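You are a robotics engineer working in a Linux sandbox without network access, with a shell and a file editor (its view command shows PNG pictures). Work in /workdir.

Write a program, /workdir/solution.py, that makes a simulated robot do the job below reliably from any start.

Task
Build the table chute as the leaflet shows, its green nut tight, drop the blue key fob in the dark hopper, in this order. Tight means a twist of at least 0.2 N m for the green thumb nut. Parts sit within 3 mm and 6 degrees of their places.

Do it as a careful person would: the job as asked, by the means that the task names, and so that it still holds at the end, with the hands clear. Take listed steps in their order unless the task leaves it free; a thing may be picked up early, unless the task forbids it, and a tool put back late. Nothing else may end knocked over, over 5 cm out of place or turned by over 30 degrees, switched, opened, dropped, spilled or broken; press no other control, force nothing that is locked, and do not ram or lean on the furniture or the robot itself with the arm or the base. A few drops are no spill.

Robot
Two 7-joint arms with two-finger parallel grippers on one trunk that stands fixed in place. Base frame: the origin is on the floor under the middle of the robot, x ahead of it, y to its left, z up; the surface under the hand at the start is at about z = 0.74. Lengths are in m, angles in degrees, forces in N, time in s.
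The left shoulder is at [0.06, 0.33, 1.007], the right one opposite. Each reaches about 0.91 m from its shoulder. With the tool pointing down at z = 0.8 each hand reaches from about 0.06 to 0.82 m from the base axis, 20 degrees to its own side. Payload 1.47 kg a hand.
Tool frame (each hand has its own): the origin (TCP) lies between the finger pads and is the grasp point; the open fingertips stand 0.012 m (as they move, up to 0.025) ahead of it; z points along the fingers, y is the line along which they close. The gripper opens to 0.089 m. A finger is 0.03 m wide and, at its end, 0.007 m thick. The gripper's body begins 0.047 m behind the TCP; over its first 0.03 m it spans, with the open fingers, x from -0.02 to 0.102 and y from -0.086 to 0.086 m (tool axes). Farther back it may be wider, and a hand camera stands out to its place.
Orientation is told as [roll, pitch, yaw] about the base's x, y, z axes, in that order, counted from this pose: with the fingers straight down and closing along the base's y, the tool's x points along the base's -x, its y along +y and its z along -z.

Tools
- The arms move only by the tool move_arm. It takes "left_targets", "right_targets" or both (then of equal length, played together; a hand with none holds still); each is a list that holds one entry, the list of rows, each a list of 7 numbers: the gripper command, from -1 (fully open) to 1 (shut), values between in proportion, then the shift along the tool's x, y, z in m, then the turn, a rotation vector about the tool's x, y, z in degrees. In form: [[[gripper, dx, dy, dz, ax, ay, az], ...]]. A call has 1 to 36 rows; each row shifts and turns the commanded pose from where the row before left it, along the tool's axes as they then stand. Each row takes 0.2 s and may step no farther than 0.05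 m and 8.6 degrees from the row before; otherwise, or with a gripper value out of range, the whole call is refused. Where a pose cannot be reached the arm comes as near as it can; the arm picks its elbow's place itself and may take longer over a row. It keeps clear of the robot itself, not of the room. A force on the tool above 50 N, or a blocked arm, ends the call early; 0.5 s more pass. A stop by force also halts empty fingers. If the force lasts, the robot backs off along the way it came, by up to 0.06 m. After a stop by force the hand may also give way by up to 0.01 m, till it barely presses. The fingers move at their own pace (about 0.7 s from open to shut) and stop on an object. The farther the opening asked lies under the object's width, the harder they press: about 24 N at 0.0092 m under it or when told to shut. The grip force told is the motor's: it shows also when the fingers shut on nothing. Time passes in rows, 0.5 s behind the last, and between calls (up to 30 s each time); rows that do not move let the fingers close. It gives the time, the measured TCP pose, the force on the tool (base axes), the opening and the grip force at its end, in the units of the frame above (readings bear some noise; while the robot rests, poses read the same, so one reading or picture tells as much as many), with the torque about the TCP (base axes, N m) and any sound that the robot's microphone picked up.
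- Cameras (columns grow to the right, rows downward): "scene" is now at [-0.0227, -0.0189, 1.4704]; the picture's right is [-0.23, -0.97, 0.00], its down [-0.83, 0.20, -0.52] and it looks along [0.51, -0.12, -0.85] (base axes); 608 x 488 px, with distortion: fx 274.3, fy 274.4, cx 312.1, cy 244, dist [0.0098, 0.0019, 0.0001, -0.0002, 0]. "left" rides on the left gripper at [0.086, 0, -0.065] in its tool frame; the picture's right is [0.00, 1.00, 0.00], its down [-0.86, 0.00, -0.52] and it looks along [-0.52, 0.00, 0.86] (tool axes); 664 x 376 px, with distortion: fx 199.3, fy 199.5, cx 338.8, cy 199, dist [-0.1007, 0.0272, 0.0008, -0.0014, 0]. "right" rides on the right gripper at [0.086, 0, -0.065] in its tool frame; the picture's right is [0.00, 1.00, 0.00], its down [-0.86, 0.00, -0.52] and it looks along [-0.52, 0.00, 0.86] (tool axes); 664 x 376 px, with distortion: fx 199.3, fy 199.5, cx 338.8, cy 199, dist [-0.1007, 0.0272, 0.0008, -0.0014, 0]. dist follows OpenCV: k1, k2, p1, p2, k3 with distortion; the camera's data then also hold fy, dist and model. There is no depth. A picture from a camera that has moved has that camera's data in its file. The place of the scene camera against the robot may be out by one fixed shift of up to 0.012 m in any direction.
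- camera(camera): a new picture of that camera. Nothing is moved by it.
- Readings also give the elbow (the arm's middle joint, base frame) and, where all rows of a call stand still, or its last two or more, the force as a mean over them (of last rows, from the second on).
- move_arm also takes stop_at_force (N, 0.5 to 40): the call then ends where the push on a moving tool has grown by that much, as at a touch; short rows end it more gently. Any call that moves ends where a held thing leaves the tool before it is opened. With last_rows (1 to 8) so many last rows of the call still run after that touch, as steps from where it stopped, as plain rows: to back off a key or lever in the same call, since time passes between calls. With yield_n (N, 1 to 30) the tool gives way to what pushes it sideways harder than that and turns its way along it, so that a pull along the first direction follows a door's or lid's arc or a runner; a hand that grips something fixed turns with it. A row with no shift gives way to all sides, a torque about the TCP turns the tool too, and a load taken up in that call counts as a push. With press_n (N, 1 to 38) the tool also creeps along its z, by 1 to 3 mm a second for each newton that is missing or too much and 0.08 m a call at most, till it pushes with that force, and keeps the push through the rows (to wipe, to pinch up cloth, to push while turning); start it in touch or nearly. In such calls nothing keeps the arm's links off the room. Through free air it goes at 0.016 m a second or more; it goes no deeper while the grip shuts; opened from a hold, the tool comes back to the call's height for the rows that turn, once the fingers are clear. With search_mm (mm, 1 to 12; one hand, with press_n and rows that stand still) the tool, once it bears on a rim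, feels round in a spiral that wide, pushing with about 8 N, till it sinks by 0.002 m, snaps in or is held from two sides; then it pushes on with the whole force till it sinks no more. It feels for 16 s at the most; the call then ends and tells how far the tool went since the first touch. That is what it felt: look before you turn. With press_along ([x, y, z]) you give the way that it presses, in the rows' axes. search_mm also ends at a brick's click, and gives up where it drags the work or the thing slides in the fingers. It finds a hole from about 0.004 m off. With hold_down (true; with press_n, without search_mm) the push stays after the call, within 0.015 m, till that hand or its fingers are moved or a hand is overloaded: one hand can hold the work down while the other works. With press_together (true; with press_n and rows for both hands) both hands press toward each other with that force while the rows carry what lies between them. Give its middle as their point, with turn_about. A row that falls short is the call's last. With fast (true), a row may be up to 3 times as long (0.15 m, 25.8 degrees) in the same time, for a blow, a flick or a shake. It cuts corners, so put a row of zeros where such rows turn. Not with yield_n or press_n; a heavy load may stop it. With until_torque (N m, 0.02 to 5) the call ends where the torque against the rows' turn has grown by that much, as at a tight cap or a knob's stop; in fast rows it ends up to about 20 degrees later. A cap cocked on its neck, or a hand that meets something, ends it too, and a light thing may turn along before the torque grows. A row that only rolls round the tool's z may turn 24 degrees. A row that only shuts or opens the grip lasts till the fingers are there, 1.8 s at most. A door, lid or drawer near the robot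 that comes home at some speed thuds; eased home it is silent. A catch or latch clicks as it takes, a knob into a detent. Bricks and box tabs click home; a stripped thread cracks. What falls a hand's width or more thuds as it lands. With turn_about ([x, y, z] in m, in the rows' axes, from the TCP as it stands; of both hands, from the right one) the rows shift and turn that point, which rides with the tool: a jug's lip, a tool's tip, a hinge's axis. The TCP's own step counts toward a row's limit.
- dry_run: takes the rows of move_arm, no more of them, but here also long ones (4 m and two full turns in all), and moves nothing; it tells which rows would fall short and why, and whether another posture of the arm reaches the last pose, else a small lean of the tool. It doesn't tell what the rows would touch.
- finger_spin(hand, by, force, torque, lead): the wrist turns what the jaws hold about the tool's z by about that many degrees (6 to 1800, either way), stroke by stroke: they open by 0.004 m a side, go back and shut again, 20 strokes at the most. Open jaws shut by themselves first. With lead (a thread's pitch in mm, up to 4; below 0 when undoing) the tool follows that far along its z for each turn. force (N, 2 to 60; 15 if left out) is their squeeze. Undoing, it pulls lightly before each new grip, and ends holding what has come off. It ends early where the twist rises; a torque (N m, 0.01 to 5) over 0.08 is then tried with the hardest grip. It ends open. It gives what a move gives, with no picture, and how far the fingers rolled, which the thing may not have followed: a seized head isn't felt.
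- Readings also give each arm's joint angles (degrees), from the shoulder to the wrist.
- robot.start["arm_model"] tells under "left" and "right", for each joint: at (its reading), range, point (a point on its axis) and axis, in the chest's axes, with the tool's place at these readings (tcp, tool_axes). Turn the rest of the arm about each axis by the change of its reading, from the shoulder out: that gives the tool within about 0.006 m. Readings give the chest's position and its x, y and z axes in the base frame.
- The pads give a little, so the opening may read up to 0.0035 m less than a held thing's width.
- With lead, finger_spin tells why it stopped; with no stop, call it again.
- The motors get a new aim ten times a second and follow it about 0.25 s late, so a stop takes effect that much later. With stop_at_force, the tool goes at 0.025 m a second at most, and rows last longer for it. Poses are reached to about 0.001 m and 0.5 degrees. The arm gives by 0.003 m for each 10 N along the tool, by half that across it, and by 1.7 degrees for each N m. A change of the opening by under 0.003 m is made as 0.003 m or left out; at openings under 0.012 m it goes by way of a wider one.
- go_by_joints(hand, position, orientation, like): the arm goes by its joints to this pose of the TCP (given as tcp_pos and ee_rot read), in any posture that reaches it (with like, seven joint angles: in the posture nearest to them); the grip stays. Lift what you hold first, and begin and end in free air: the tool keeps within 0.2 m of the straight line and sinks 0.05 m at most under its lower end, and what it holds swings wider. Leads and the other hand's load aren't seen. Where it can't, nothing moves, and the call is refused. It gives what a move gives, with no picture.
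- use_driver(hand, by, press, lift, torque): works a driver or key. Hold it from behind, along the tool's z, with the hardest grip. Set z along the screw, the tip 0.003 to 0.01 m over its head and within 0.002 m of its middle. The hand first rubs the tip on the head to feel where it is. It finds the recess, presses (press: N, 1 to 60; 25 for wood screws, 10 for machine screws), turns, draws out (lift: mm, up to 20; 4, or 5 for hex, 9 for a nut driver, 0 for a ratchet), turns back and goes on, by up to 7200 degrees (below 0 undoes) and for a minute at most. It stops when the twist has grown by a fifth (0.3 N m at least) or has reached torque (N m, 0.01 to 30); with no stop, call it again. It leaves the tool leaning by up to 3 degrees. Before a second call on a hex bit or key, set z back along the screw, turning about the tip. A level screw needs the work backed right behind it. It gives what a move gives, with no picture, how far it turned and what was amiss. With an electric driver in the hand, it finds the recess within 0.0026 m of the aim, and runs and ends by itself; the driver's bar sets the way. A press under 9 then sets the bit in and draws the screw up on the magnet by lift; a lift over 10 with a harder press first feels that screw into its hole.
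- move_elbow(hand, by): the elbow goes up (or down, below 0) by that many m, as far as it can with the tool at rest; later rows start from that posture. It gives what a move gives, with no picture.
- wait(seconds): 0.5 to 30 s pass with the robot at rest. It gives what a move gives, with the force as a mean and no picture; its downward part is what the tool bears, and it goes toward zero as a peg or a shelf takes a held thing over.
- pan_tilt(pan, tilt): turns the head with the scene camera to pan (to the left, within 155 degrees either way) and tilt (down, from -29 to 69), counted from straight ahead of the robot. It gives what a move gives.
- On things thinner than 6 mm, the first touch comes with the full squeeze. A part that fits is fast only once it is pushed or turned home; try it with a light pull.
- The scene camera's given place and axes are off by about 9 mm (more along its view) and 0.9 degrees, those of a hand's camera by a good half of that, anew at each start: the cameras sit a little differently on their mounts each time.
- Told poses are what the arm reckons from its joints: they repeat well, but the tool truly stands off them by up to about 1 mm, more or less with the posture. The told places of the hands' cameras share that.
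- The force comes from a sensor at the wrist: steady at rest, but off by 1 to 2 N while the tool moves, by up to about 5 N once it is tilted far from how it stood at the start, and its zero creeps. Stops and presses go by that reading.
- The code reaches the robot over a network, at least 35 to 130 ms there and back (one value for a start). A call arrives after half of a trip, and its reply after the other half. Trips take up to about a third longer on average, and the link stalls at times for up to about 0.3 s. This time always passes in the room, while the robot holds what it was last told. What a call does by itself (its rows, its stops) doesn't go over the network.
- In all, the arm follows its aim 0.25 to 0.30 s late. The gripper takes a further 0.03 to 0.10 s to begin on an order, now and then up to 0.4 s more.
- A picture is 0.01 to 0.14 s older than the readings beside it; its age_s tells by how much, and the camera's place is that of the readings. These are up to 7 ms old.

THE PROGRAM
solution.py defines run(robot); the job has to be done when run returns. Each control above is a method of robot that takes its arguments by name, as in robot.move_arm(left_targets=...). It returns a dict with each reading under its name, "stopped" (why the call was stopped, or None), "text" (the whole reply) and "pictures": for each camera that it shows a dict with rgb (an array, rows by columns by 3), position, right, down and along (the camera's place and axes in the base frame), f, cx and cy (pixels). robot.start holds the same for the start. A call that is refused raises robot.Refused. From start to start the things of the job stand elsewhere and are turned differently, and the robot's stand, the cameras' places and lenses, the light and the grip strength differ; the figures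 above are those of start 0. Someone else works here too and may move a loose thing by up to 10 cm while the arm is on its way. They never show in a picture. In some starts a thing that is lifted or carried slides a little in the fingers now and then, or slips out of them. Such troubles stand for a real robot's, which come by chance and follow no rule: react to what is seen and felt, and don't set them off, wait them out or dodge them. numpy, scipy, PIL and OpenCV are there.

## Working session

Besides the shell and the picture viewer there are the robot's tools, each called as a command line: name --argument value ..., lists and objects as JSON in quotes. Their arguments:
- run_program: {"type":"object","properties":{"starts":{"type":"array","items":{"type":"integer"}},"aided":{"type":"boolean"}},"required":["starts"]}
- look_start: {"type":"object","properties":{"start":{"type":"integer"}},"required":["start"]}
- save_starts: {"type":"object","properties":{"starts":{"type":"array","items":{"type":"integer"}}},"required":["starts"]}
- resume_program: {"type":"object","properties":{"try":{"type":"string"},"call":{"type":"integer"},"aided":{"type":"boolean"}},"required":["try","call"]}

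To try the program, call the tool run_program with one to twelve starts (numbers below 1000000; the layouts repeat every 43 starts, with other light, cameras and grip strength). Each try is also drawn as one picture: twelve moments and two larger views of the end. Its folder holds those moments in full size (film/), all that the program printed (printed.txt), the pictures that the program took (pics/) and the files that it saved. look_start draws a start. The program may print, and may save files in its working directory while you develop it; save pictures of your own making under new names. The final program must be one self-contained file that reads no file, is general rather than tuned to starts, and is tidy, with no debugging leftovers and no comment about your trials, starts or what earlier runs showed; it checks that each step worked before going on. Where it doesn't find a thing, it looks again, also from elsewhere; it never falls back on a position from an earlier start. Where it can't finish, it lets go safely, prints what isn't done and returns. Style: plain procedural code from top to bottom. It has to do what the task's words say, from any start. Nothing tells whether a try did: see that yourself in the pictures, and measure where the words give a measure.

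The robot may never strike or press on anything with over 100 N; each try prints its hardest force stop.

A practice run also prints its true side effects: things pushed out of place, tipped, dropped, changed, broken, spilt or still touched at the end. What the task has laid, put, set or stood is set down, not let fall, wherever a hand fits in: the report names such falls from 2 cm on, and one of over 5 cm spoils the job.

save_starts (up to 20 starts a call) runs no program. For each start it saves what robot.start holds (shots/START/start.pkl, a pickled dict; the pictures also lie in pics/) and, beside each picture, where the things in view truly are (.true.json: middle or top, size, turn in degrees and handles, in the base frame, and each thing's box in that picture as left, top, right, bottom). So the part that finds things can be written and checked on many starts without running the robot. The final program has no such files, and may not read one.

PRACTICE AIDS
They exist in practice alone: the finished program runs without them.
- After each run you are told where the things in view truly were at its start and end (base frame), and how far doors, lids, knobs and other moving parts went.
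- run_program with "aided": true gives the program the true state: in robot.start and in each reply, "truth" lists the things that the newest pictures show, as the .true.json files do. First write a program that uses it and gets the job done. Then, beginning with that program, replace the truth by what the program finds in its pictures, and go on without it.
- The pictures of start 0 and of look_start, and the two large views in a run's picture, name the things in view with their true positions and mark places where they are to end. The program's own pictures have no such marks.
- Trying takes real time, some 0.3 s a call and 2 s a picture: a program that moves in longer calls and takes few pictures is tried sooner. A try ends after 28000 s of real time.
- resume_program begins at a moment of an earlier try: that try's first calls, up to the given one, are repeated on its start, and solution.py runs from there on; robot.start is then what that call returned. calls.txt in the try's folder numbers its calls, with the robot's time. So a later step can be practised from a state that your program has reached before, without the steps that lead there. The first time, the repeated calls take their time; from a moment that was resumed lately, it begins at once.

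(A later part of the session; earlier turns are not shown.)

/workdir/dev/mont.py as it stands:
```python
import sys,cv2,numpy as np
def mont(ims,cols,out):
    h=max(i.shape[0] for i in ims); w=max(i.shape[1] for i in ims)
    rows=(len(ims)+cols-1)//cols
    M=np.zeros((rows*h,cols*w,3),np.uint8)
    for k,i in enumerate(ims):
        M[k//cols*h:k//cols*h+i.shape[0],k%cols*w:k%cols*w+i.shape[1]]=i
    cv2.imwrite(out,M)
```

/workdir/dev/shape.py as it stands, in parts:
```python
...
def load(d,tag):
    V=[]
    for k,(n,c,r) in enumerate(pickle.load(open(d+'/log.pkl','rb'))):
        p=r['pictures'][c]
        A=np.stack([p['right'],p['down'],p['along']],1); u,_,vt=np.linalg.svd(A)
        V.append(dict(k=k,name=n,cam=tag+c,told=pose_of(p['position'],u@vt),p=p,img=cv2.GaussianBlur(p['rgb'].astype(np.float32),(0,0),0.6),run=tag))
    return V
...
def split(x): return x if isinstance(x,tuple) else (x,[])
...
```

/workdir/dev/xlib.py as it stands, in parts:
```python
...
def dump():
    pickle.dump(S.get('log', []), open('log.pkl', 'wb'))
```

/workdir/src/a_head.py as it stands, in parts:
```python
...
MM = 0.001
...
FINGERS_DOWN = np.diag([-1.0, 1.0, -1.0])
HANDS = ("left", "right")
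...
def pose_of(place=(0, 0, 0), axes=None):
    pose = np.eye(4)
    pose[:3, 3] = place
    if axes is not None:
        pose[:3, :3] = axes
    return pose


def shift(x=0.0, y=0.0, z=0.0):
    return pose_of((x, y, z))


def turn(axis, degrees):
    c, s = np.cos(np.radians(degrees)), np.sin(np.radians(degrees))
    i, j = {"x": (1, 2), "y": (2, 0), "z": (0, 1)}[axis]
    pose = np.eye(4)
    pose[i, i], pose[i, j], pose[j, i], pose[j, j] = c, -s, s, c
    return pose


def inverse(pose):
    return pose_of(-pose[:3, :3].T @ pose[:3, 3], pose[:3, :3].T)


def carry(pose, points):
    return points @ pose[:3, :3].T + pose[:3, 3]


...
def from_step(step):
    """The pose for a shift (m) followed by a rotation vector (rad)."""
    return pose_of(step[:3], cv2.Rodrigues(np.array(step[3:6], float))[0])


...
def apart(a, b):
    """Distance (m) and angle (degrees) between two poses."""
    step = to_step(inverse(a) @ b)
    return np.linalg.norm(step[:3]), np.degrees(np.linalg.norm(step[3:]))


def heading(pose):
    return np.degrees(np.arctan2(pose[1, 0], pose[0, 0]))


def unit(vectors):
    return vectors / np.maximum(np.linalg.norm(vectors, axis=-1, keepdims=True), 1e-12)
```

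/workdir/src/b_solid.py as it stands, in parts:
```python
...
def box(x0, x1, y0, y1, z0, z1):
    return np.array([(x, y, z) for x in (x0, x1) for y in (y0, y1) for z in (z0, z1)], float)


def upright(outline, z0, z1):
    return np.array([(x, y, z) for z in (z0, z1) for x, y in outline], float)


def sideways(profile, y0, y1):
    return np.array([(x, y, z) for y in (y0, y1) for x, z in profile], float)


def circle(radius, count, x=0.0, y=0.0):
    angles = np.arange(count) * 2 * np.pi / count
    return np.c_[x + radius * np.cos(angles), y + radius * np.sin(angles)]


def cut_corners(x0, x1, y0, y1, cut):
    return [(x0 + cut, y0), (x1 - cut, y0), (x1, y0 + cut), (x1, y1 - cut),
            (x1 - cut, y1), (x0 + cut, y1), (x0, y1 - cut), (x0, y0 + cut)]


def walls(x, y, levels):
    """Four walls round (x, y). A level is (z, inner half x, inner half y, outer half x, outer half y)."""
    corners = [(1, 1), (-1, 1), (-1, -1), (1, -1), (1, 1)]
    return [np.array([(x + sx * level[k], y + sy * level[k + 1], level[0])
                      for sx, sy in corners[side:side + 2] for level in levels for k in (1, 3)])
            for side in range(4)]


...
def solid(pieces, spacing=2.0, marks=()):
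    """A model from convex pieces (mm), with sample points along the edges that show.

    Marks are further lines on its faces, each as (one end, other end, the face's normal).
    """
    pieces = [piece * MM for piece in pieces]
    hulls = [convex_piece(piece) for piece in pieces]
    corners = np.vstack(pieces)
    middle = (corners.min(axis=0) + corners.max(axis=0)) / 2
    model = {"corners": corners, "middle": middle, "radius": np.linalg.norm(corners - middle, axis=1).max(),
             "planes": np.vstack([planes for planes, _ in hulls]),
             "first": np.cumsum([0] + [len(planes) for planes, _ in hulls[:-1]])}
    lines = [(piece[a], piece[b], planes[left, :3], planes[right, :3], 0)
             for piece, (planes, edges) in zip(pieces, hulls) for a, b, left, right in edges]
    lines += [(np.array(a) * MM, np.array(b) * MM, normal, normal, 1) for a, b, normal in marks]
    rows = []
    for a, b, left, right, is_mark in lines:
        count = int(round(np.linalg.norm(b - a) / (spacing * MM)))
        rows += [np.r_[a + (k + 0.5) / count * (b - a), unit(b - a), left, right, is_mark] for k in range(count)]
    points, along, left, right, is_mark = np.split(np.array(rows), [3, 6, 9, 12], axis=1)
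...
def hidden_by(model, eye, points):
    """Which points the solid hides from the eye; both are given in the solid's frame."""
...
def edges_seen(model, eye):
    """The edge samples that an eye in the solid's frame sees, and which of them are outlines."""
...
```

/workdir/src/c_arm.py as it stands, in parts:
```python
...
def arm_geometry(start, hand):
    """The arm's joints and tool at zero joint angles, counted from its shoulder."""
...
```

View /workdir/view/a.png

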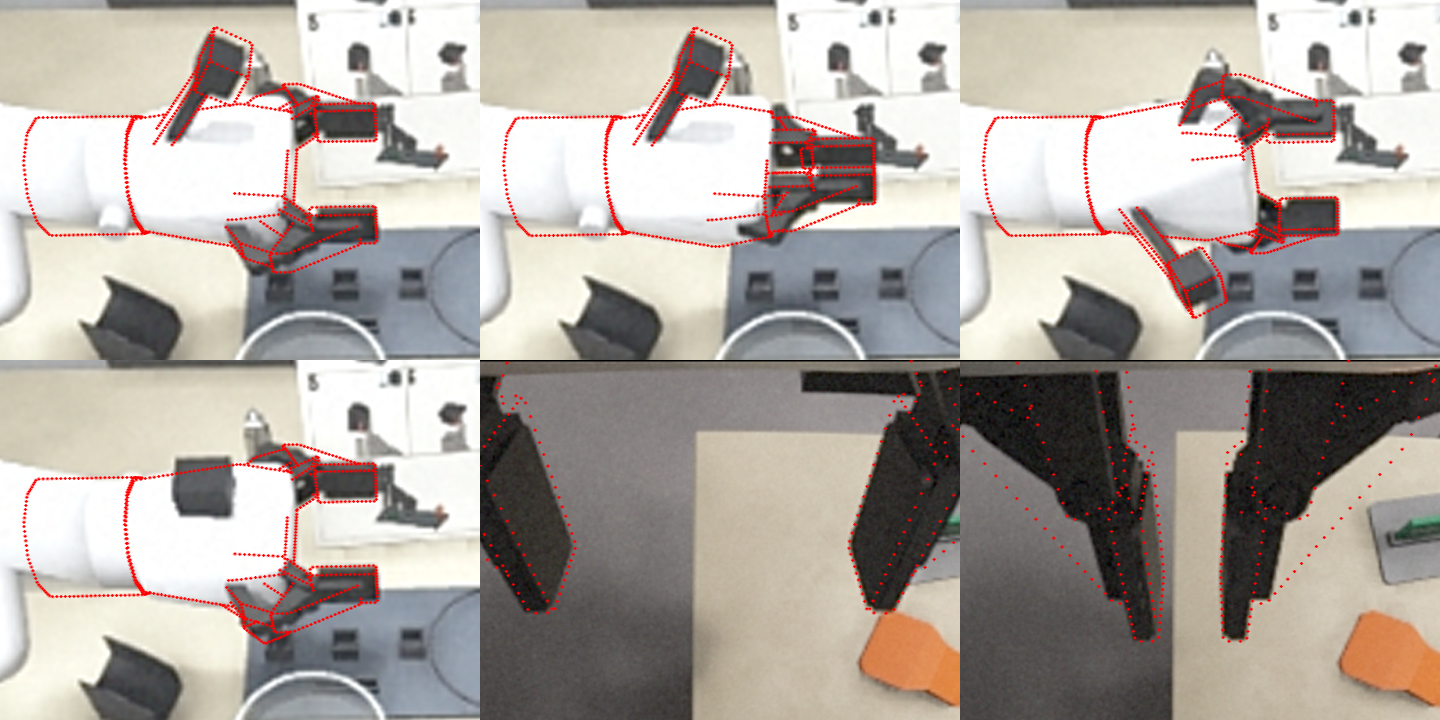

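```bash
cd /workdir; cat > src/d_models.py <<'E'
# ---------------------------------------------------------------- the kit and the hand (sizes in mm)

SOCKET_Y = {"short pillar": 94.0, "medium pillar": 161.0, "tall pillar": 228.0}
PILLAR_HEIGHT = {"short pillar": 66.0, "medium pillar": 102.0, "tall pillar": 145.0}
PILLAR_UNDER = {"low section": "short pillar", "medium section": "medium pillar", "high section": "tall pillar"}
PLATE_TOP, BOARD_TOP = 8.0, 6.0
MAST_X, MAST_Y, MAST_TOP, TENON_TOP, STUD_TOP = 80.0, 228.0, 226.0, 239.0, 249.0
SIGN_SLOT, GUARD_SLOT = (-51.0, 161.0), (0.0, -88.3)
HOPPER_HOLE, HOPPER_ARM, HOPPER_RIM = 81.7, 14.0, 44.0
NUT_HEIGHT = 13.0


def pocket(x, y, inner, outer, z0, z1):
    return walls(x, y, [(z, *inner, *outer) for z in (z0, z1)])


def bar(x, y, z0, z1):
    """A 20 mm profile and the lips of its four grooves."""
    lips = [[(x + 9.9 * a - side * b, y + 9.9 * b + side * a, z) for z in (z0, z1)] + [(a, b, 0)]
            for a, b in ((1, 0), (0, 1), (-1, 0), (0, -1)) for side in (2.3, -2.3)]
    return [box(x - 9.9, x + 9.9, y - 9.9, y + 9.9, z0, z1)], lips


def plate_model():
    pieces, lips = bar(MAST_X, MAST_Y, PLATE_TOP, MAST_TOP)
    pieces += [upright(cut_corners(-79.9, 79.9, -98.4, 263, 3), 0, PLATE_TOP), box(79.9, 102.6, 200, 255, 0, PLATE_TOP),
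               upright(cut_corners(MAST_X - 6.8, MAST_X + 6.8, MAST_Y - 6.8, MAST_Y + 6.8, 0.1), MAST_TOP, TENON_TOP),
               upright(circle(2.8, 8, MAST_X, MAST_Y), TENON_TOP, STUD_TOP)]
    for y in SOCKET_Y.values():
        pieces += pocket(0, y, (10.6, 10.6), (13.6, 13.6), PLATE_TOP, 27.5)
    pieces += pocket(*SIGN_SLOT, (2.9, 31.2), (5.5, 33.7), PLATE_TOP, 18.3)
    pieces += pocket(*GUARD_SLOT, (20.6, 5.0), (23.5, 7.5), PLATE_TOP, 24.5)
    return solid(pieces, 4.0, lips)


def section_model(back, wall_top, floor):
    """A slide section; x runs downhill and the origin lies under its socket."""
    profile = [(back, 0), (32.4, 0)] + wall_top
    pieces = [sideways(profile, 25, 27.8), sideways(profile, -27.8, -25),
              sideways([(-32.4, 0), (32.4, 0), (32.4, 8), (-32.4, floor)], -25, 25)]
    if back < -32.4:
        pieces.append(box(back, -32.4, -25, 25, 0, wall_top[-1][1]))
    return solid(pieces, 2.5)


def hopper_model():
    near, far = HOPPER_HOLE - 7.5, HOPPER_HOLE + 7.5
    throat = (14.3, 24, 24, 27.7, 27.7)
    pieces = walls(0, 0, [(0, *throat[1:]), throat]) + walls(0, 0, [throat, (HOPPER_RIM, 37.8, 37.8, 41.4, 41.4)])
    pieces += [box(-16, 16, 27.7, near, 0, HOPPER_ARM), box(-16, 16, far, 97.6, 0, HOPPER_ARM),
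               box(-16, -7.5, near, far, 0, HOPPER_ARM), box(7.5, 16, near, far, 0, HOPPER_ARM)]
    return solid(pieces, 2.5)


def guard_model():
    """The guard stands on its tab, and its head leans toward +y."""
    levels = [(0, 20.1, 0), (35.3, 20.1, 0), (54.2, 29, 0), (84.4, 29, 13.7), (90.4, 23, 16.4)]
    rings = [[(side * half, y + skin, z) for side in (1, -1) for skin in (-2.8, 2.8)] for z, half, y in levels]
    return solid([np.array(sum(rings[a:b], []), float) for a, b in ((0, 2), (1, 3), (2, 5))])


def kit_models():
    stations = (32.4, 16.2, 0, -16.2, -32.4)
    bow = [(10.4 + 22 * np.cos(a), 60.8 + 22 * np.sin(a)) for a in np.linspace(0, np.pi / 2, 6)]
    pillar_board = [upright(cut_corners(-90, 90, -29.7, 29.7, 3), 0, BOARD_TOP)]
    for x in (-60, 0, 60):
        pillar_board += pocket(x, 0, (11.6, 11.6), (14.2, 14.2), BOARD_TOP, 22.2)
    print_board = [upright(cut_corners(-109.7, 109.7, -36, 36, 3), 0, BOARD_TOP)]
    print_board += pocket(-74.8, 0, (23.7, 4.1), (26.3, 6.6), BOARD_TOP, 11.5)
    print_board += pocket(-5, 0, (21.3, 6), (24.2, 8.7), BOARD_TOP, 21.7)
    print_board += pocket(67.8, 0, (31.1, 4), (33.6, 6.2), BOARD_TOP, 14)
    models = {
        "plate": plate_model(), "hopper": hopper_model(), "guard": guard_model(),
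        "low section": section_model(-32.4, list(zip(stations, (36.4, 47.9, 57.1, 64, 68.2))), 40.3),
        "medium section": section_model(-32.4, list(zip(stations, (36.6, 49.9, 61, 69.6, 75.2))), 47.3),
        "high section": section_model(-35.6, bow + [(-35.6, 82.8)], 50.5),
        "nut": solid([upright(circle(13.6, 24), 0, NUT_HEIGHT)], 3.5),
        "sign": solid([box(-30, 30, -2.4, 2.4, 0, 33.5)]),
        "fob": solid([sideways(cut_corners(-22.3, 22.3, 0, 18.6, 2.5), -2.8, 2.8)]),
        "pillar board": solid(pillar_board, 3.0), "print board": solid(print_board, 3.0),
        "dish": solid([upright(circle(75, 48), 0, 49)], 9.8),
        "leaflet": solid([sideways([(-96, 0), (-94, 0), (46, 265), (44, 265)], -210, 210)], 6.0)}
    for name, height in PILLAR_HEIGHT.items():
        pieces, lips = bar(0, 0, 0, height)
        models[name] = solid(pieces, 2.5, lips)
    return models


def knuckle(width):
    """Where a finger's main joint stands (y, z in the tool frame, mm) at this opening (mm)."""
    y = width / 2 + 26
    return y, np.sqrt(55 ** 2 - (y - 35) ** 2) - 90.9


def fingertip(width):
    """How far the fingertips stand ahead of the TCP (mm)."""
    return knuckle(width)[1] + 61


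def slab(outline, half):
    return np.array([(x, y, z) for x in (-half, half) for y, z in outline], float)


def hand_model(width):
    """The gripper with its camera and wrist at an opening (mm), in the tool frame."""
    key = round(width)
    if key not in HAND_MODELS:
        (y, z), pad = knuckle(key), key / 2
        finger = [box(-15.5, 15.5, pad, pad + 7, z + 18, z + 61),
                  slab([(pad + 3, z + 10), (y + 8, z - 7), (y + 8, z + 5), (pad + 11, z + 52), (pad + 3, z + 52)], 8),
                  slab([(y + 8, z), (y - 8, z), (28, -90), (38, -98), (y / 2 + 33, z / 2 - 52)], 9),
                  slab([(y - 8, z + 21), (y - 22, z + 17), (14, -72), (27, -80), (y + 6, z)], 15.5)]
        body = np.vstack([upright(cut_corners(-20, 20, -47, 47, 8), -47, -60),
                          upright(cut_corners(-26, 26, -53, 53, 12), -80, -85), upright(circle(39, 8), -135, -150)])
        camera = sideways([(98, -60), (76, -73), (88, -94), (111, -81)], -16, 16)
        HAND_MODELS[key] = solid(finger + [piece * (1, -1, 1) for piece in finger] + [
            body, upright(circle(44, 8), -150, -230), sideways([(30, -125), (36, -133), (100, -85), (94, -77)], -7, 7),
            camera], 7.0)
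    return HAND_MODELS[key]


def pad_model(width):
    """The two finger plates alone: the mark by which a hand camera learns how it sits on its mount."""
    z = knuckle(width)[1]
    return solid([box(-15.5, 15.5, side * width / 2, side * (width / 2 + 6.2), z + 20, z + 61) for side in (1, -1)])


HAND_MODELS = {}
MODELS = kit_models()
PLACES = {}         # the pose of each thing that has been found, in the base frame
MOUNTS = {}         # for each hand camera: its true pose in the frame that the robot tells for it


E
cat > src/e_vision.py <<'E'
# ---------------------------------------------------------------- pictures

def make_view(hand, picture, tool, width):
    """A picture of a hand camera, with the hand's pose and opening (mm) when it was taken."""
    u, _, vt = np.linalg.svd(np.stack([picture["right"], picture["down"], picture["along"]], axis=1))
    image = cv2.GaussianBlur(np.asarray(picture["rgb"], np.float32), (0, 0), 0.7)
    view = {"hand": hand, "image": image, "told": pose_of(picture["position"], u @ vt), "tool": tool, "width": width,
            "lens": (picture["f"], picture.get("fy", picture["f"]), picture["cx"], picture["cy"]),
            "dist": np.array(picture.get("dist", np.zeros(5)), float), "maps": {}}
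    view["clear"] = clear_of_hand(view)
    return view


def eye_of(view):
    return view["told"] @ MOUNTS[view["hand"]]


def project(view, points):
    """Pixels for points in the camera's frame; those behind it land far outside the picture."""
    fx, fy, cx, cy = view["lens"]
    k1, k2, p1, p2, _ = view["dist"]
    depth = np.maximum(points[..., 2], 1e-3)
    x, y = points[..., 0] / depth, points[..., 1] / depth
    r2 = np.minimum(x * x + y * y, 6.0)
    scale = 1 + k1 * r2 + k2 * r2 * r2
    return np.stack([fx * (x * scale + 2 * p1 * x * y + p2 * (r2 + 2 * x * x)) + cx,
                     fy * (y * scale + p1 * (r2 + 2 * y * y) + 2 * p2 * x * y) + cy], axis=-1)


def pixels_of(view, points):
    return project(view, carry(inverse(eye_of(view)), points))


def look_up(table, pixels):
    """The values of a per-pixel table at these pixels; its border stands for all that lies outside."""
    column = np.clip(pixels[..., 0] + 0.5, 0, table.shape[1] - 1).astype(int)
    row = np.clip(pixels[..., 1] + 0.5, 0, table.shape[0] - 1).astype(int)
    return table[row, column]


def clear_of_hand(view):
    """1 where the picture shows neither its own rim nor its own hand, with room for an uncertain mount."""
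    clear = np.zeros(view["image"].shape[:2], np.uint8)
    clear[5:-5, 5:-5] = 1
    hand = hand_model(view["width"])
    points = carry(inverse(eye_of(view)) @ view["tool"], hand["corners"])
    for piece in np.split(points, hand["cuts"])[:8]:
        outline = cv2.convexHull(project(view, piece[piece[:, 2] > 0.01]).astype(np.int32))
        cv2.fillConvexPoly(clear, outline, 0)
        cv2.polylines(clear, [outline], True, 0, 10)
    clear[int(view["lens"][3] + 0.62 * view["lens"][1]):] = 0
    return clear


def edge_field(view, blur):
    """The picture's edges as a field of (cos, sin) of twice their direction, strong ones counting about 1."""
    if blur not in view["maps"]:
        dx, dy = (cv2.Sobel(view["image"], -1, *order, scale=1 / 8) for order in ((1, 0), (0, 1)))
        field = np.dstack([np.mean(dx * dx - dy * dy, axis=2), np.mean(2 * dx * dy, axis=2)])
        power = np.linalg.norm(field, axis=2, keepdims=True)
        field /= np.sqrt(power) * (np.sqrt(power) + 8) + 8
        view["maps"][blur] = cv2.GaussianBlur(field * view["clear"][..., None], (0, 0), blur)
    return view["maps"][blur]


def colour_map(view, colour):
    """How much each pixel has the named colour (0 to 1), judged against the table's own colour."""
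    if "table" not in view["maps"]:
        around = carry(PLACES["plate"], np.mgrid[-0.18:0.2:0.01, -0.4:0.65:0.01, 0:1].reshape(3, -1).T)
        pixels = pixels_of(view, around)
        samples = look_up(view["image"], pixels)[look_up(view["clear"], pixels) > 0]
        samples = samples if len(samples) > 50 else view["image"].reshape(-1, 3)
        light = samples.sum(axis=1)
        table = np.median(samples[light >= np.median(light)], axis=0)
        red, green, blue = np.moveaxis(np.log((view["image"] + 8) / (table + 8)), 2, 0)
        bright, tint = (red + green + blue) / 3, blue - red
        marks = {"dark": np.minimum((-0.85 - bright) / 0.25, np.minimum(tint - 0.04, 0.55 - tint) / 0.08),
                 "grey": np.minimum((bright + 1.1) / 0.2, np.minimum(tint - 0.14, 0.6 - tint) / 0.08),
                 "orange": (red - green - 0.3) / 0.15,
                 "green": np.minimum(green - red - 0.35, green - blue + 0.1) / 0.15,
                 "blue": np.minimum(tint - 0.7, blue - green - 0.3) / 0.15,
                 "table": np.minimum((0.13 - np.abs(tint) - np.abs(green - red)) / 0.05, (bright + 1.0) / 0.2)}
        view["maps"].update({name: np.clip(mark + 0.5, 0, 1) for name, mark in marks.items()})
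    return view["maps"][colour]


# ---------------------------------------------------------------- fitting models to edges

def visible_edges(view, model, pose, blockers=(), in_hand=False):
    """Edge samples in view: their indices, pixels, normals in the picture, and which are outlines."""
    eye = eye_of(view)
    to_camera = inverse(eye) @ pose
    index, outline = edges_seen(model, inverse(to_camera)[:3, 3])
    points = carry(to_camera, model["points"][index])
    pixels = project(view, points)
    if in_hand:
        height, width = view["clear"].shape
        keep = (np.abs(pixels - (width / 2, height / 2)) < (width / 2 - 5, height / 2 - 5)).all(axis=1)
    else:
        keep = look_up(view["clear"], pixels) > 0
    keep &= points[:, 2] > 0.02
    for other, other_pose in blockers:
        to_other = inverse(other_pose)
        lens, targets = carry(to_other, eye[:3, 3]), carry(to_other @ eye, points)
        sight, offset = unit(targets - lens), other["middle"] - lens
        test = keep & (offset @ offset - (sight @ offset) ** 2 < other["radius"] ** 2)
        if test.any():
            keep[test] = ~hidden_by(other, lens, targets[test])
    index, points, pixels = index[keep], points[keep], pixels[keep]
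    along = unit(project(view, points + 1e-4 * model["along"][index] @ to_camera[:3, :3].T) - pixels)
    return index, pixels, along[:, ::-1] * (-1, 1), outline[keep]


def find_edges(view, pixels, normals, outline, reach):
    """For each sample, how far along its normal the picture's edge lies, and a weight (0: none there).

    A sample looks no farther than half way to the model's next edge, and inner edges that lie too
    close to another to be told apart are left out; these get the weight -1.
    """
    along = normals[:, ::-1] * (1, -1)
    across = normals @ pixels.T - np.sum(normals * pixels, axis=1, keepdims=True)
    beside = along @ pixels.T - np.sum(along * pixels, axis=1, keepdims=True)
    parallel = (np.abs(beside) < 2) & (np.abs(normals @ normals.T) > 0.9)
    before = np.where(parallel & (across < -0.35), across, -99).max(axis=1)
    behind = np.where(parallel & (across > 0.35), across, 99).min(axis=1)
    steps = np.arange(-reach - 1.5, reach + 1.6, 0.5)
    profile = 0
    for side in (-1, 0, 1):
        spots = ((pixels + side * along)[:, None] + steps[:, None] * normals[:, None]).astype(np.float32)
        profile = profile + cv2.remap(view["image"], spots[..., 0], spots[..., 1], cv2.INTER_CUBIC,
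                                      borderMode=cv2.BORDER_REPLICATE) / 3
    slope = np.sqrt(np.mean((profile[:, 2:] - profile[:, :-2]) ** 2, axis=2))
    steps, here = steps[2:-2], slope[:, 1:-1]
    peak = (here >= slope[:, :-2]) & (here > slope[:, 2:]) & (here > 2.0)
    peak &= steps > np.where(outline & (before > -2.5), -99, before / 2)[:, None]
    peak &= steps < np.where(outline & (behind < 2.5), 99, behind / 2)[:, None]
    merit = np.where(peak, np.sqrt(here) * np.exp(-0.5 * (steps / (0.6 * reach)) ** 2), 0)
    rows, best = np.arange(len(pixels)), merit.argmax(axis=1)
    a, b, c = slope[rows, best], slope[rows, best + 1], slope[rows, best + 2]
    offsets = steps[best] + 0.25 * (a - c) / np.minimum(a - 2 * b + c, -1e-6)
    weights = np.where(merit.max(axis=1) > 0, b / (b + 8), 0)
    return np.where(weights > 0, offsets, 0), np.where(outline | (np.minimum(-before, behind) > 2.2), weights, -1)


def edge_equations(view, model, pose, reach, blockers=(), in_hand=False):
    """Offsets (pixels), weights, and how the offsets answer to a step of the thing and of the camera."""
    index, pixels, normals, outline = visible_edges(view, model, pose, blockers, in_hand)
    if len(index) < 4:
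        return np.zeros(0), np.zeros(0), np.zeros((0, 6)), np.zeros((0, 6))
    offsets, weights = find_edges(view, pixels, normals, outline, reach)
    eye = eye_of(view)
    points = carry(inverse(eye) @ pose, model["points"][index])
    pull = np.stack([np.sum((project(view, points + 1e-5 * axis) - pixels) * normals, axis=1) / 1e-5
                     for axis in np.eye(3)], axis=1)
    base_pull, lever = pull @ eye[:3, :3].T, (model["points"][index] - model["middle"]) @ pose[:3, :3].T
    keep = weights >= 0
    return (offsets[keep], weights[keep], np.c_[base_pull, np.cross(lever, base_pull)][keep],
            -np.c_[pull, np.cross(points, pull)][keep])


def nudged(model, pose, step):
    """The pose after a step in base axes, turning about the thing's middle."""
    middle = carry(pose, model["middle"])
    return shift(*middle) @ from_step(step) @ shift(*-middle) @ pose


def robust_step(offsets, weights, slopes, stiffness, drift, reach):
    """The least-squares step that discounts stray edges; stiffness pulls the drift so far back to zero."""
    step = np.zeros(slopes.shape[1])
    for scale in (1.0, 0.5, 0.35, 0.35):
        trust = weights / (1 + ((offsets - slopes @ step) / (scale * reach)) ** 2) ** 2
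        step = np.linalg.solve(slopes.T @ (slopes * trust[:, None]) + stiffness,
                               slopes.T @ (trust * offsets) - stiffness @ drift)
    return step


def stiffness_of(millimetres, degrees, axes=np.eye(3)):
    """The prior of a fit, from the play along and about three axes."""
    frame = np.kron(np.eye(2), axes)
    return frame @ np.diag(1 / np.r_[np.array(millimetres) * MM, np.radians(degrees)] ** 2) @ frame.T


STANDING = stiffness_of((20, 20, 0.01), (0.005, 0.005, 20))
LOOSE = stiffness_of((20, 20, 5), (5, 5, 20))


def blockers_for(*names):
    return [(MODELS[name], pose) for name, pose in PLACES.items() if name not in names and name != "dish"]


def fit(model, pose, views, stiffness, blockers=(), reaches=(4, 3, 2, 2), in_hand=False):
    """The pose nearby that lays the model's edges on those in the views."""
    drift = np.zeros(6)
    for reach in reaches:
        parts = [edge_equations(view, model, pose, reach, blockers, in_hand) for view in views]
        offsets, weights, slopes = (np.concatenate([part[k] for part in parts]) for k in range(3))
        step = robust_step(offsets, weights, slopes, stiffness, drift, reach)
        pose, drift = nudged(model, pose, step), drift + step
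    return pose


def support(model, pose, views, blockers=(), in_hand=False):
    """How well the views bear the pose out (0 to 1), and on how many edge samples that rests."""
    parts = [edge_equations(view, model, pose, 2, blockers, in_hand) for view in views]
    offsets, weights = (np.concatenate([part[k] for part in parts]) for k in range(2))
    agreed = np.minimum(weights / 0.5, 1) * np.exp(-0.5 * (offsets / 0.8) ** 2)
    return agreed.sum() / (len(agreed) + 5), len(agreed)


def sweep(model, poses, views, span, stride, blockers=(), blur=1.5, samples=110):
    """Slides each pose over a square of the table; gives (score, pose) of each one's best place, best first."""
    shifts = np.mgrid[-span:span + 1e-6:stride, -span:span + 1e-6:stride, 0:1].reshape(3, -1).T
    found = []
    for pose in poses:
        total, count = np.zeros(len(shifts)), 20
        for view in views:
            index, _, normals, _ = visible_edges(view, model, pose, blockers)
            some = slice(None, None, len(index) // samples + 1)
            index, normals = index[some], normals[some]
            to_camera = inverse(eye_of(view))
            points = carry(to_camera @ pose, model["points"][index]) + (shifts @ to_camera[:3, :3].T)[:, None]
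            field = look_up(edge_field(view, blur), project(view, points.astype(np.float32)))
            total += field[..., 0] @ (normals[:, 0] ** 2 - normals[:, 1] ** 2) + field[..., 1] @ (2 * normals.prod(axis=1))
            count += len(index)
        best = np.argmax(total)
        found.append((total[best] / count, shift(*shifts[best]) @ pose))
    return sorted(found, key=lambda entry: -entry[0])


E
python3 - <<'E'
s=open('/workdir/src/b_solid.py').read()
s=s.replace('''             "planes": np.vstack([planes for planes, _ in hulls]),
''','''             "cuts": np.cumsum([len(piece) for piece in pieces[:-1]]),
             "planes": np.vstack([planes for planes, _ in hulls]),
''')
open('/workdir/src/b_solid.py','w').write(s)
E
cat > dev/env.py <<'E'
import sys,os,pickle,time,glob,json
os.environ.setdefault('OMP_NUM_THREADS','1');os.environ.setdefault('OPENBLAS_NUM_THREADS','1')
sys.path.insert(0,'/workdir/dev')
for _f in sorted(glob.glob('/workdir/src/*.py')): exec(compile(open(_f).read(),_f,'exec'))
from mont import mont
np.set_printoptions(precision=3,suppress=True,linewidth=170)
cv2.setNumThreads(1)
def truth(s):
    D={}
    for f in glob.glob(f'/workdir/shots/{s%43}/pics/*.true.json'):
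        for t in json.load(open(f))['things']: D[t['name']+('T' if 'top' in t else '')]=t
    return D
def overlay(v,items,z=1.0,c=None,size=None,flip=True,g=0.7):
    H,W=v['image'].shape[:2];size=size or (int(W*z),int(H*z));c=(W/2,H/2) if c is None else c;s=-z if flip else z
    A=np.array([[s,0,size[0]/2-s*c[0]],[0,s,size[1]/2-s*c[1]]])
    im=cv2.warpAffine((255*(np.clip(v['image'][:,:,::-1],0,255)/255.)**g).astype(np.uint8),A,size,flags=cv2.INTER_CUBIC)
    for it in items:
        m,T=it[:2];_,px,_,_=visible_edges(v,m,T,*it[2:])
        for q in px: cv2.circle(im,tuple(int(x*16) for x in A@np.r_[q,1]),10,(0,0,255),-1,cv2.LINE_AA,4)
    return im
E
cat > dev/t1.py <<'E'
exec(open('dev/env.py').read())
def tool_of(r,h): return pose_of(r[h+'_tcp_pos'],Rotation.from_euler('xyz',r[h+'_ee_rot'],degrees=True).as_matrix()@FINGERS_DOWN)
out={}
for s in range(43):
    st=pickle.load(open(f'shots/{s}/start.pkl','rb'));t=time.time()
    MOUNTS.update({h:np.eye(4) for h in HANDS})
    V=[make_view(h,st['pictures'][h],tool_of(st,h),88.8) for h in HANDS]
    poses=[shift(x,y,0.74)@turn('z',a) for x in np.arange(.35,.8,.12) for y in np.arange(-.55,.2,.12) for a in (-5,0,5)]
    f=sweep(MODELS['plate'],poses,V,0.06,0.008,blur=2.0)
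    T=fit(MODELS['plate'],f[0][1],V,STANDING,reaches=(6,4,3))
    other=[e[0] for e in f if apart(e[1],f[0][1])[0]>0.04][0]
    g=np.round((T[:2,3]-[.44,-.016])/.05)*.05+[.44,-.016];out[s]=g
    A={h:arm_geometry(st,h) for h in HANDS};m=g+[.08,.228]
    print(s,g,'err',((T[:2,3]-g)*1000).round(),'yaw %.1f sc %.2f/%.2f t %.1f'%(heading(T),f[0][0],other,time.time()-t),'mast dist',[round(float(np.linalg.norm(m-A[h]['shoulder'][:2])),3) for h in HANDS])
pickle.dump(out,open('dev/plates.pkl','wb'))
E
python3 dev/t1.py
```

```text
0 [ 0.44  -0.266] err [-1. -4.] yaw -0.2 sc 0.23/0.13 t 0.7 mast dist [0.589, 0.545]
1 [ 0.49  -0.066] err [-1. -0.] yaw -0.0 sc 0.26/0.12 t 0.6 mast dist [0.537, 0.709]
2 [ 0.49  -0.216] err [-2.  8.] yaw -1.4 sc 0.23/0.12 t 0.6 mast dist [0.601, 0.614]
3 [ 0.49  -0.066] err [ 2. -3.] yaw 0.5 sc 0.23/0.13 t 0.6 mast dist [0.537, 0.709]
4 [ 0.44  -0.166] err [-7.  6.] yaw -0.3 sc 0.22/0.12 t 0.6 mast dist [0.532, 0.604]
5 [ 0.54  -0.166] err [1. 1.] yaw 0.5 sc 0.25/0.10 t 0.6 mast dist [0.621, 0.683]
6 [ 0.49  -0.266] err [ 3. -6.] yaw 0.4 sc 0.23/0.12 t 0.6 mast dist [0.629, 0.588]
7 [ 0.44  -0.466] err [-2. 12.] yaw 0.4 sc 0.21/0.15 t 0.6 mast dist [0.731, 0.469]
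8 [ 0.49  -0.116] err [-4.  2.] yaw -0.3 sc 0.25/0.15 t 0.6 mast dist [0.555, 0.675]
9 [ 0.64  -0.216] err [-7.  9.] yaw 0.3 sc 0.22/0.14 t 0.6 mast dist [0.732, 0.743]
10 [ 0.44  -0.116] err [-2.  2.] yaw -1.0 sc 0.23/0.12 t 0.6 mast dist [0.509, 0.638]
11 [ 0.49  -0.066] err [-4. -1.] yaw -0.3 sc 0.22/0.12 t 0.6 mast dist [0.537, 0.709]
12 [ 0.64  -0.166] err [0. 1.] yaw -0.1 sc 0.20/0.13 t 0.6 mast dist [0.712, 0.768]
13 [ 0.49  -0.166] err [-15.   2.] yaw 0.6 sc 0.19/0.10 t 0.7 mast dist [0.576, 0.643]
14 [ 0.64  -0.066] err [-2. -1.] yaw 0.5 sc 0.22/0.16 t 0.6 mast dist [0.681, 0.823]
15 [ 0.54  -0.266] err [-1.  7.] yaw 0.3 sc 0.24/0.10 t 0.6 mast dist [0.67, 0.631]
16 [ 0.44  -0.166] err [-2. -0.] yaw -0.5 sc 0.19/0.10 t 0.6 mast dist [0.532, 0.604]
17 [ 0.59  -0.166] err [-2. -0.] yaw -0.9 sc 0.21/0.14 t 0.6 mast dist [0.666, 0.725]
18 [ 0.49  -0.166] err [ 3. -3.] yaw 0.2 sc 0.26/0.11 t 0.6 mast dist [0.576, 0.643]
19 [ 0.64  -0.166] err [-4. -1.] yaw 0.1 sc 0.25/0.15 t 0.6 mast dist [0.712, 0.768]
20 [ 0.59  -0.166] err [ 2. -4.] yaw -0.5 sc 0.26/0.14 t 0.6 mast dist [0.666, 0.725]
21 [ 0.64  -0.116] err [6. 3.] yaw -0.6 sc 0.21/0.12 t 0.6 mast dist [0.695, 0.794]
22 [ 0.54  -0.216] err [-1. -4.] yaw 0.0 sc 0.28/0.13 t 0.6 mast dist [0.644, 0.656]
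23 [ 0.54  -0.166] err [-4.  3.] yaw -0.6 sc 0.24/0.12 t 0.6 mast dist [0.621, 0.684]
24 [ 0.44  -0.066] err [-4. -6.] yaw -0.5 sc 0.23/0.10 t 0.6 mast dist [0.49, 0.674]
25 [ 0.59  -0.116] err [ 2. -6.] yaw 0.2 sc 0.20/0.13 t 0.6 mast dist [0.648, 0.753]
26 [ 0.49  -0.016] err [-9. -1.] yaw -0.6 sc 0.28/0.12 t 0.6 mast dist [0.523, 0.744]
27 [ 0.54  -0.166] err [2. 2.] yaw 0.2 sc 0.25/0.11 t 0.6 mast dist [0.621, 0.683]
28 [ 0.44  -0.066] err [-11.   1.] yaw -0.3 sc 0.20/0.11 t 0.6 mast dist [0.49, 0.673]
29 [ 0.64  -0.216] err [-4. -3.] yaw -0.2 sc 0.22/0.10 t 0.6 mast dist [0.733, 0.743]
30 [ 0.59  -0.116] err [-13.  21.] yaw -3.2 sc 0.17/0.17 t 0.6 mast dist [0.648, 0.753]
31 [ 0.54  -0.066] err [-4. -0.] yaw -0.4 sc 0.26/0.11 t 0.6 mast dist [0.585, 0.745]
32 [ 0.64  -0.166] err [-5. -4.] yaw -0.6 sc 0.26/0.13 t 0.6 mast dist [0.713, 0.768]
33 [ 0.49  -0.166] err [ 4. -2.] yaw 0.8 sc 0.22/0.10 t 0.6 mast dist [0.576, 0.643]
34 [ 0.49  -0.116] err [-1. -0.] yaw -0.5 sc 0.25/0.12 t 0.6 mast dist [0.555, 0.675]
35 [ 0.54  -0.116] err [-10.  -0.] yaw -0.7 sc 0.24/0.11 t 0.6 mast dist [0.601, 0.713]
36 [ 0.59  -0.216] err [-7.  2.] yaw -1.7 sc 0.26/0.11 t 0.6 mast dist [0.688, 0.699]
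37 [ 0.54  -0.166] err [ 0. -1.] yaw -0.4 sc 0.26/0.13 t 0.6 mast dist [0.621, 0.684]
38 [ 0.59  -0.116] err [ 1. -6.] yaw -0.4 sc 0.25/0.12 t 0.6 mast dist [0.648, 0.753]
39 [ 0.49  -0.166] err [-4. -3.] yaw -1.1 sc 0.23/0.11 t 0.6 mast dist [0.576, 0.643]
40 [ 0.59  -0.116] err [ 3. -1.] yaw -0.4 sc 0.24/0.13 t 0.6 mast dist [0.648, 0.753]
41 [ 0.49  -0.166] err [ 4. -2.] yaw -0.0 sc 0.23/0.16 t 0.6 mast dist [0.576, 0.643]
42 [ 0.54  -0.166] err [-9. 10.] yaw -0.2 sc 0.22/0.11 t 0.6 mast dist [0.621, 0.683]
```

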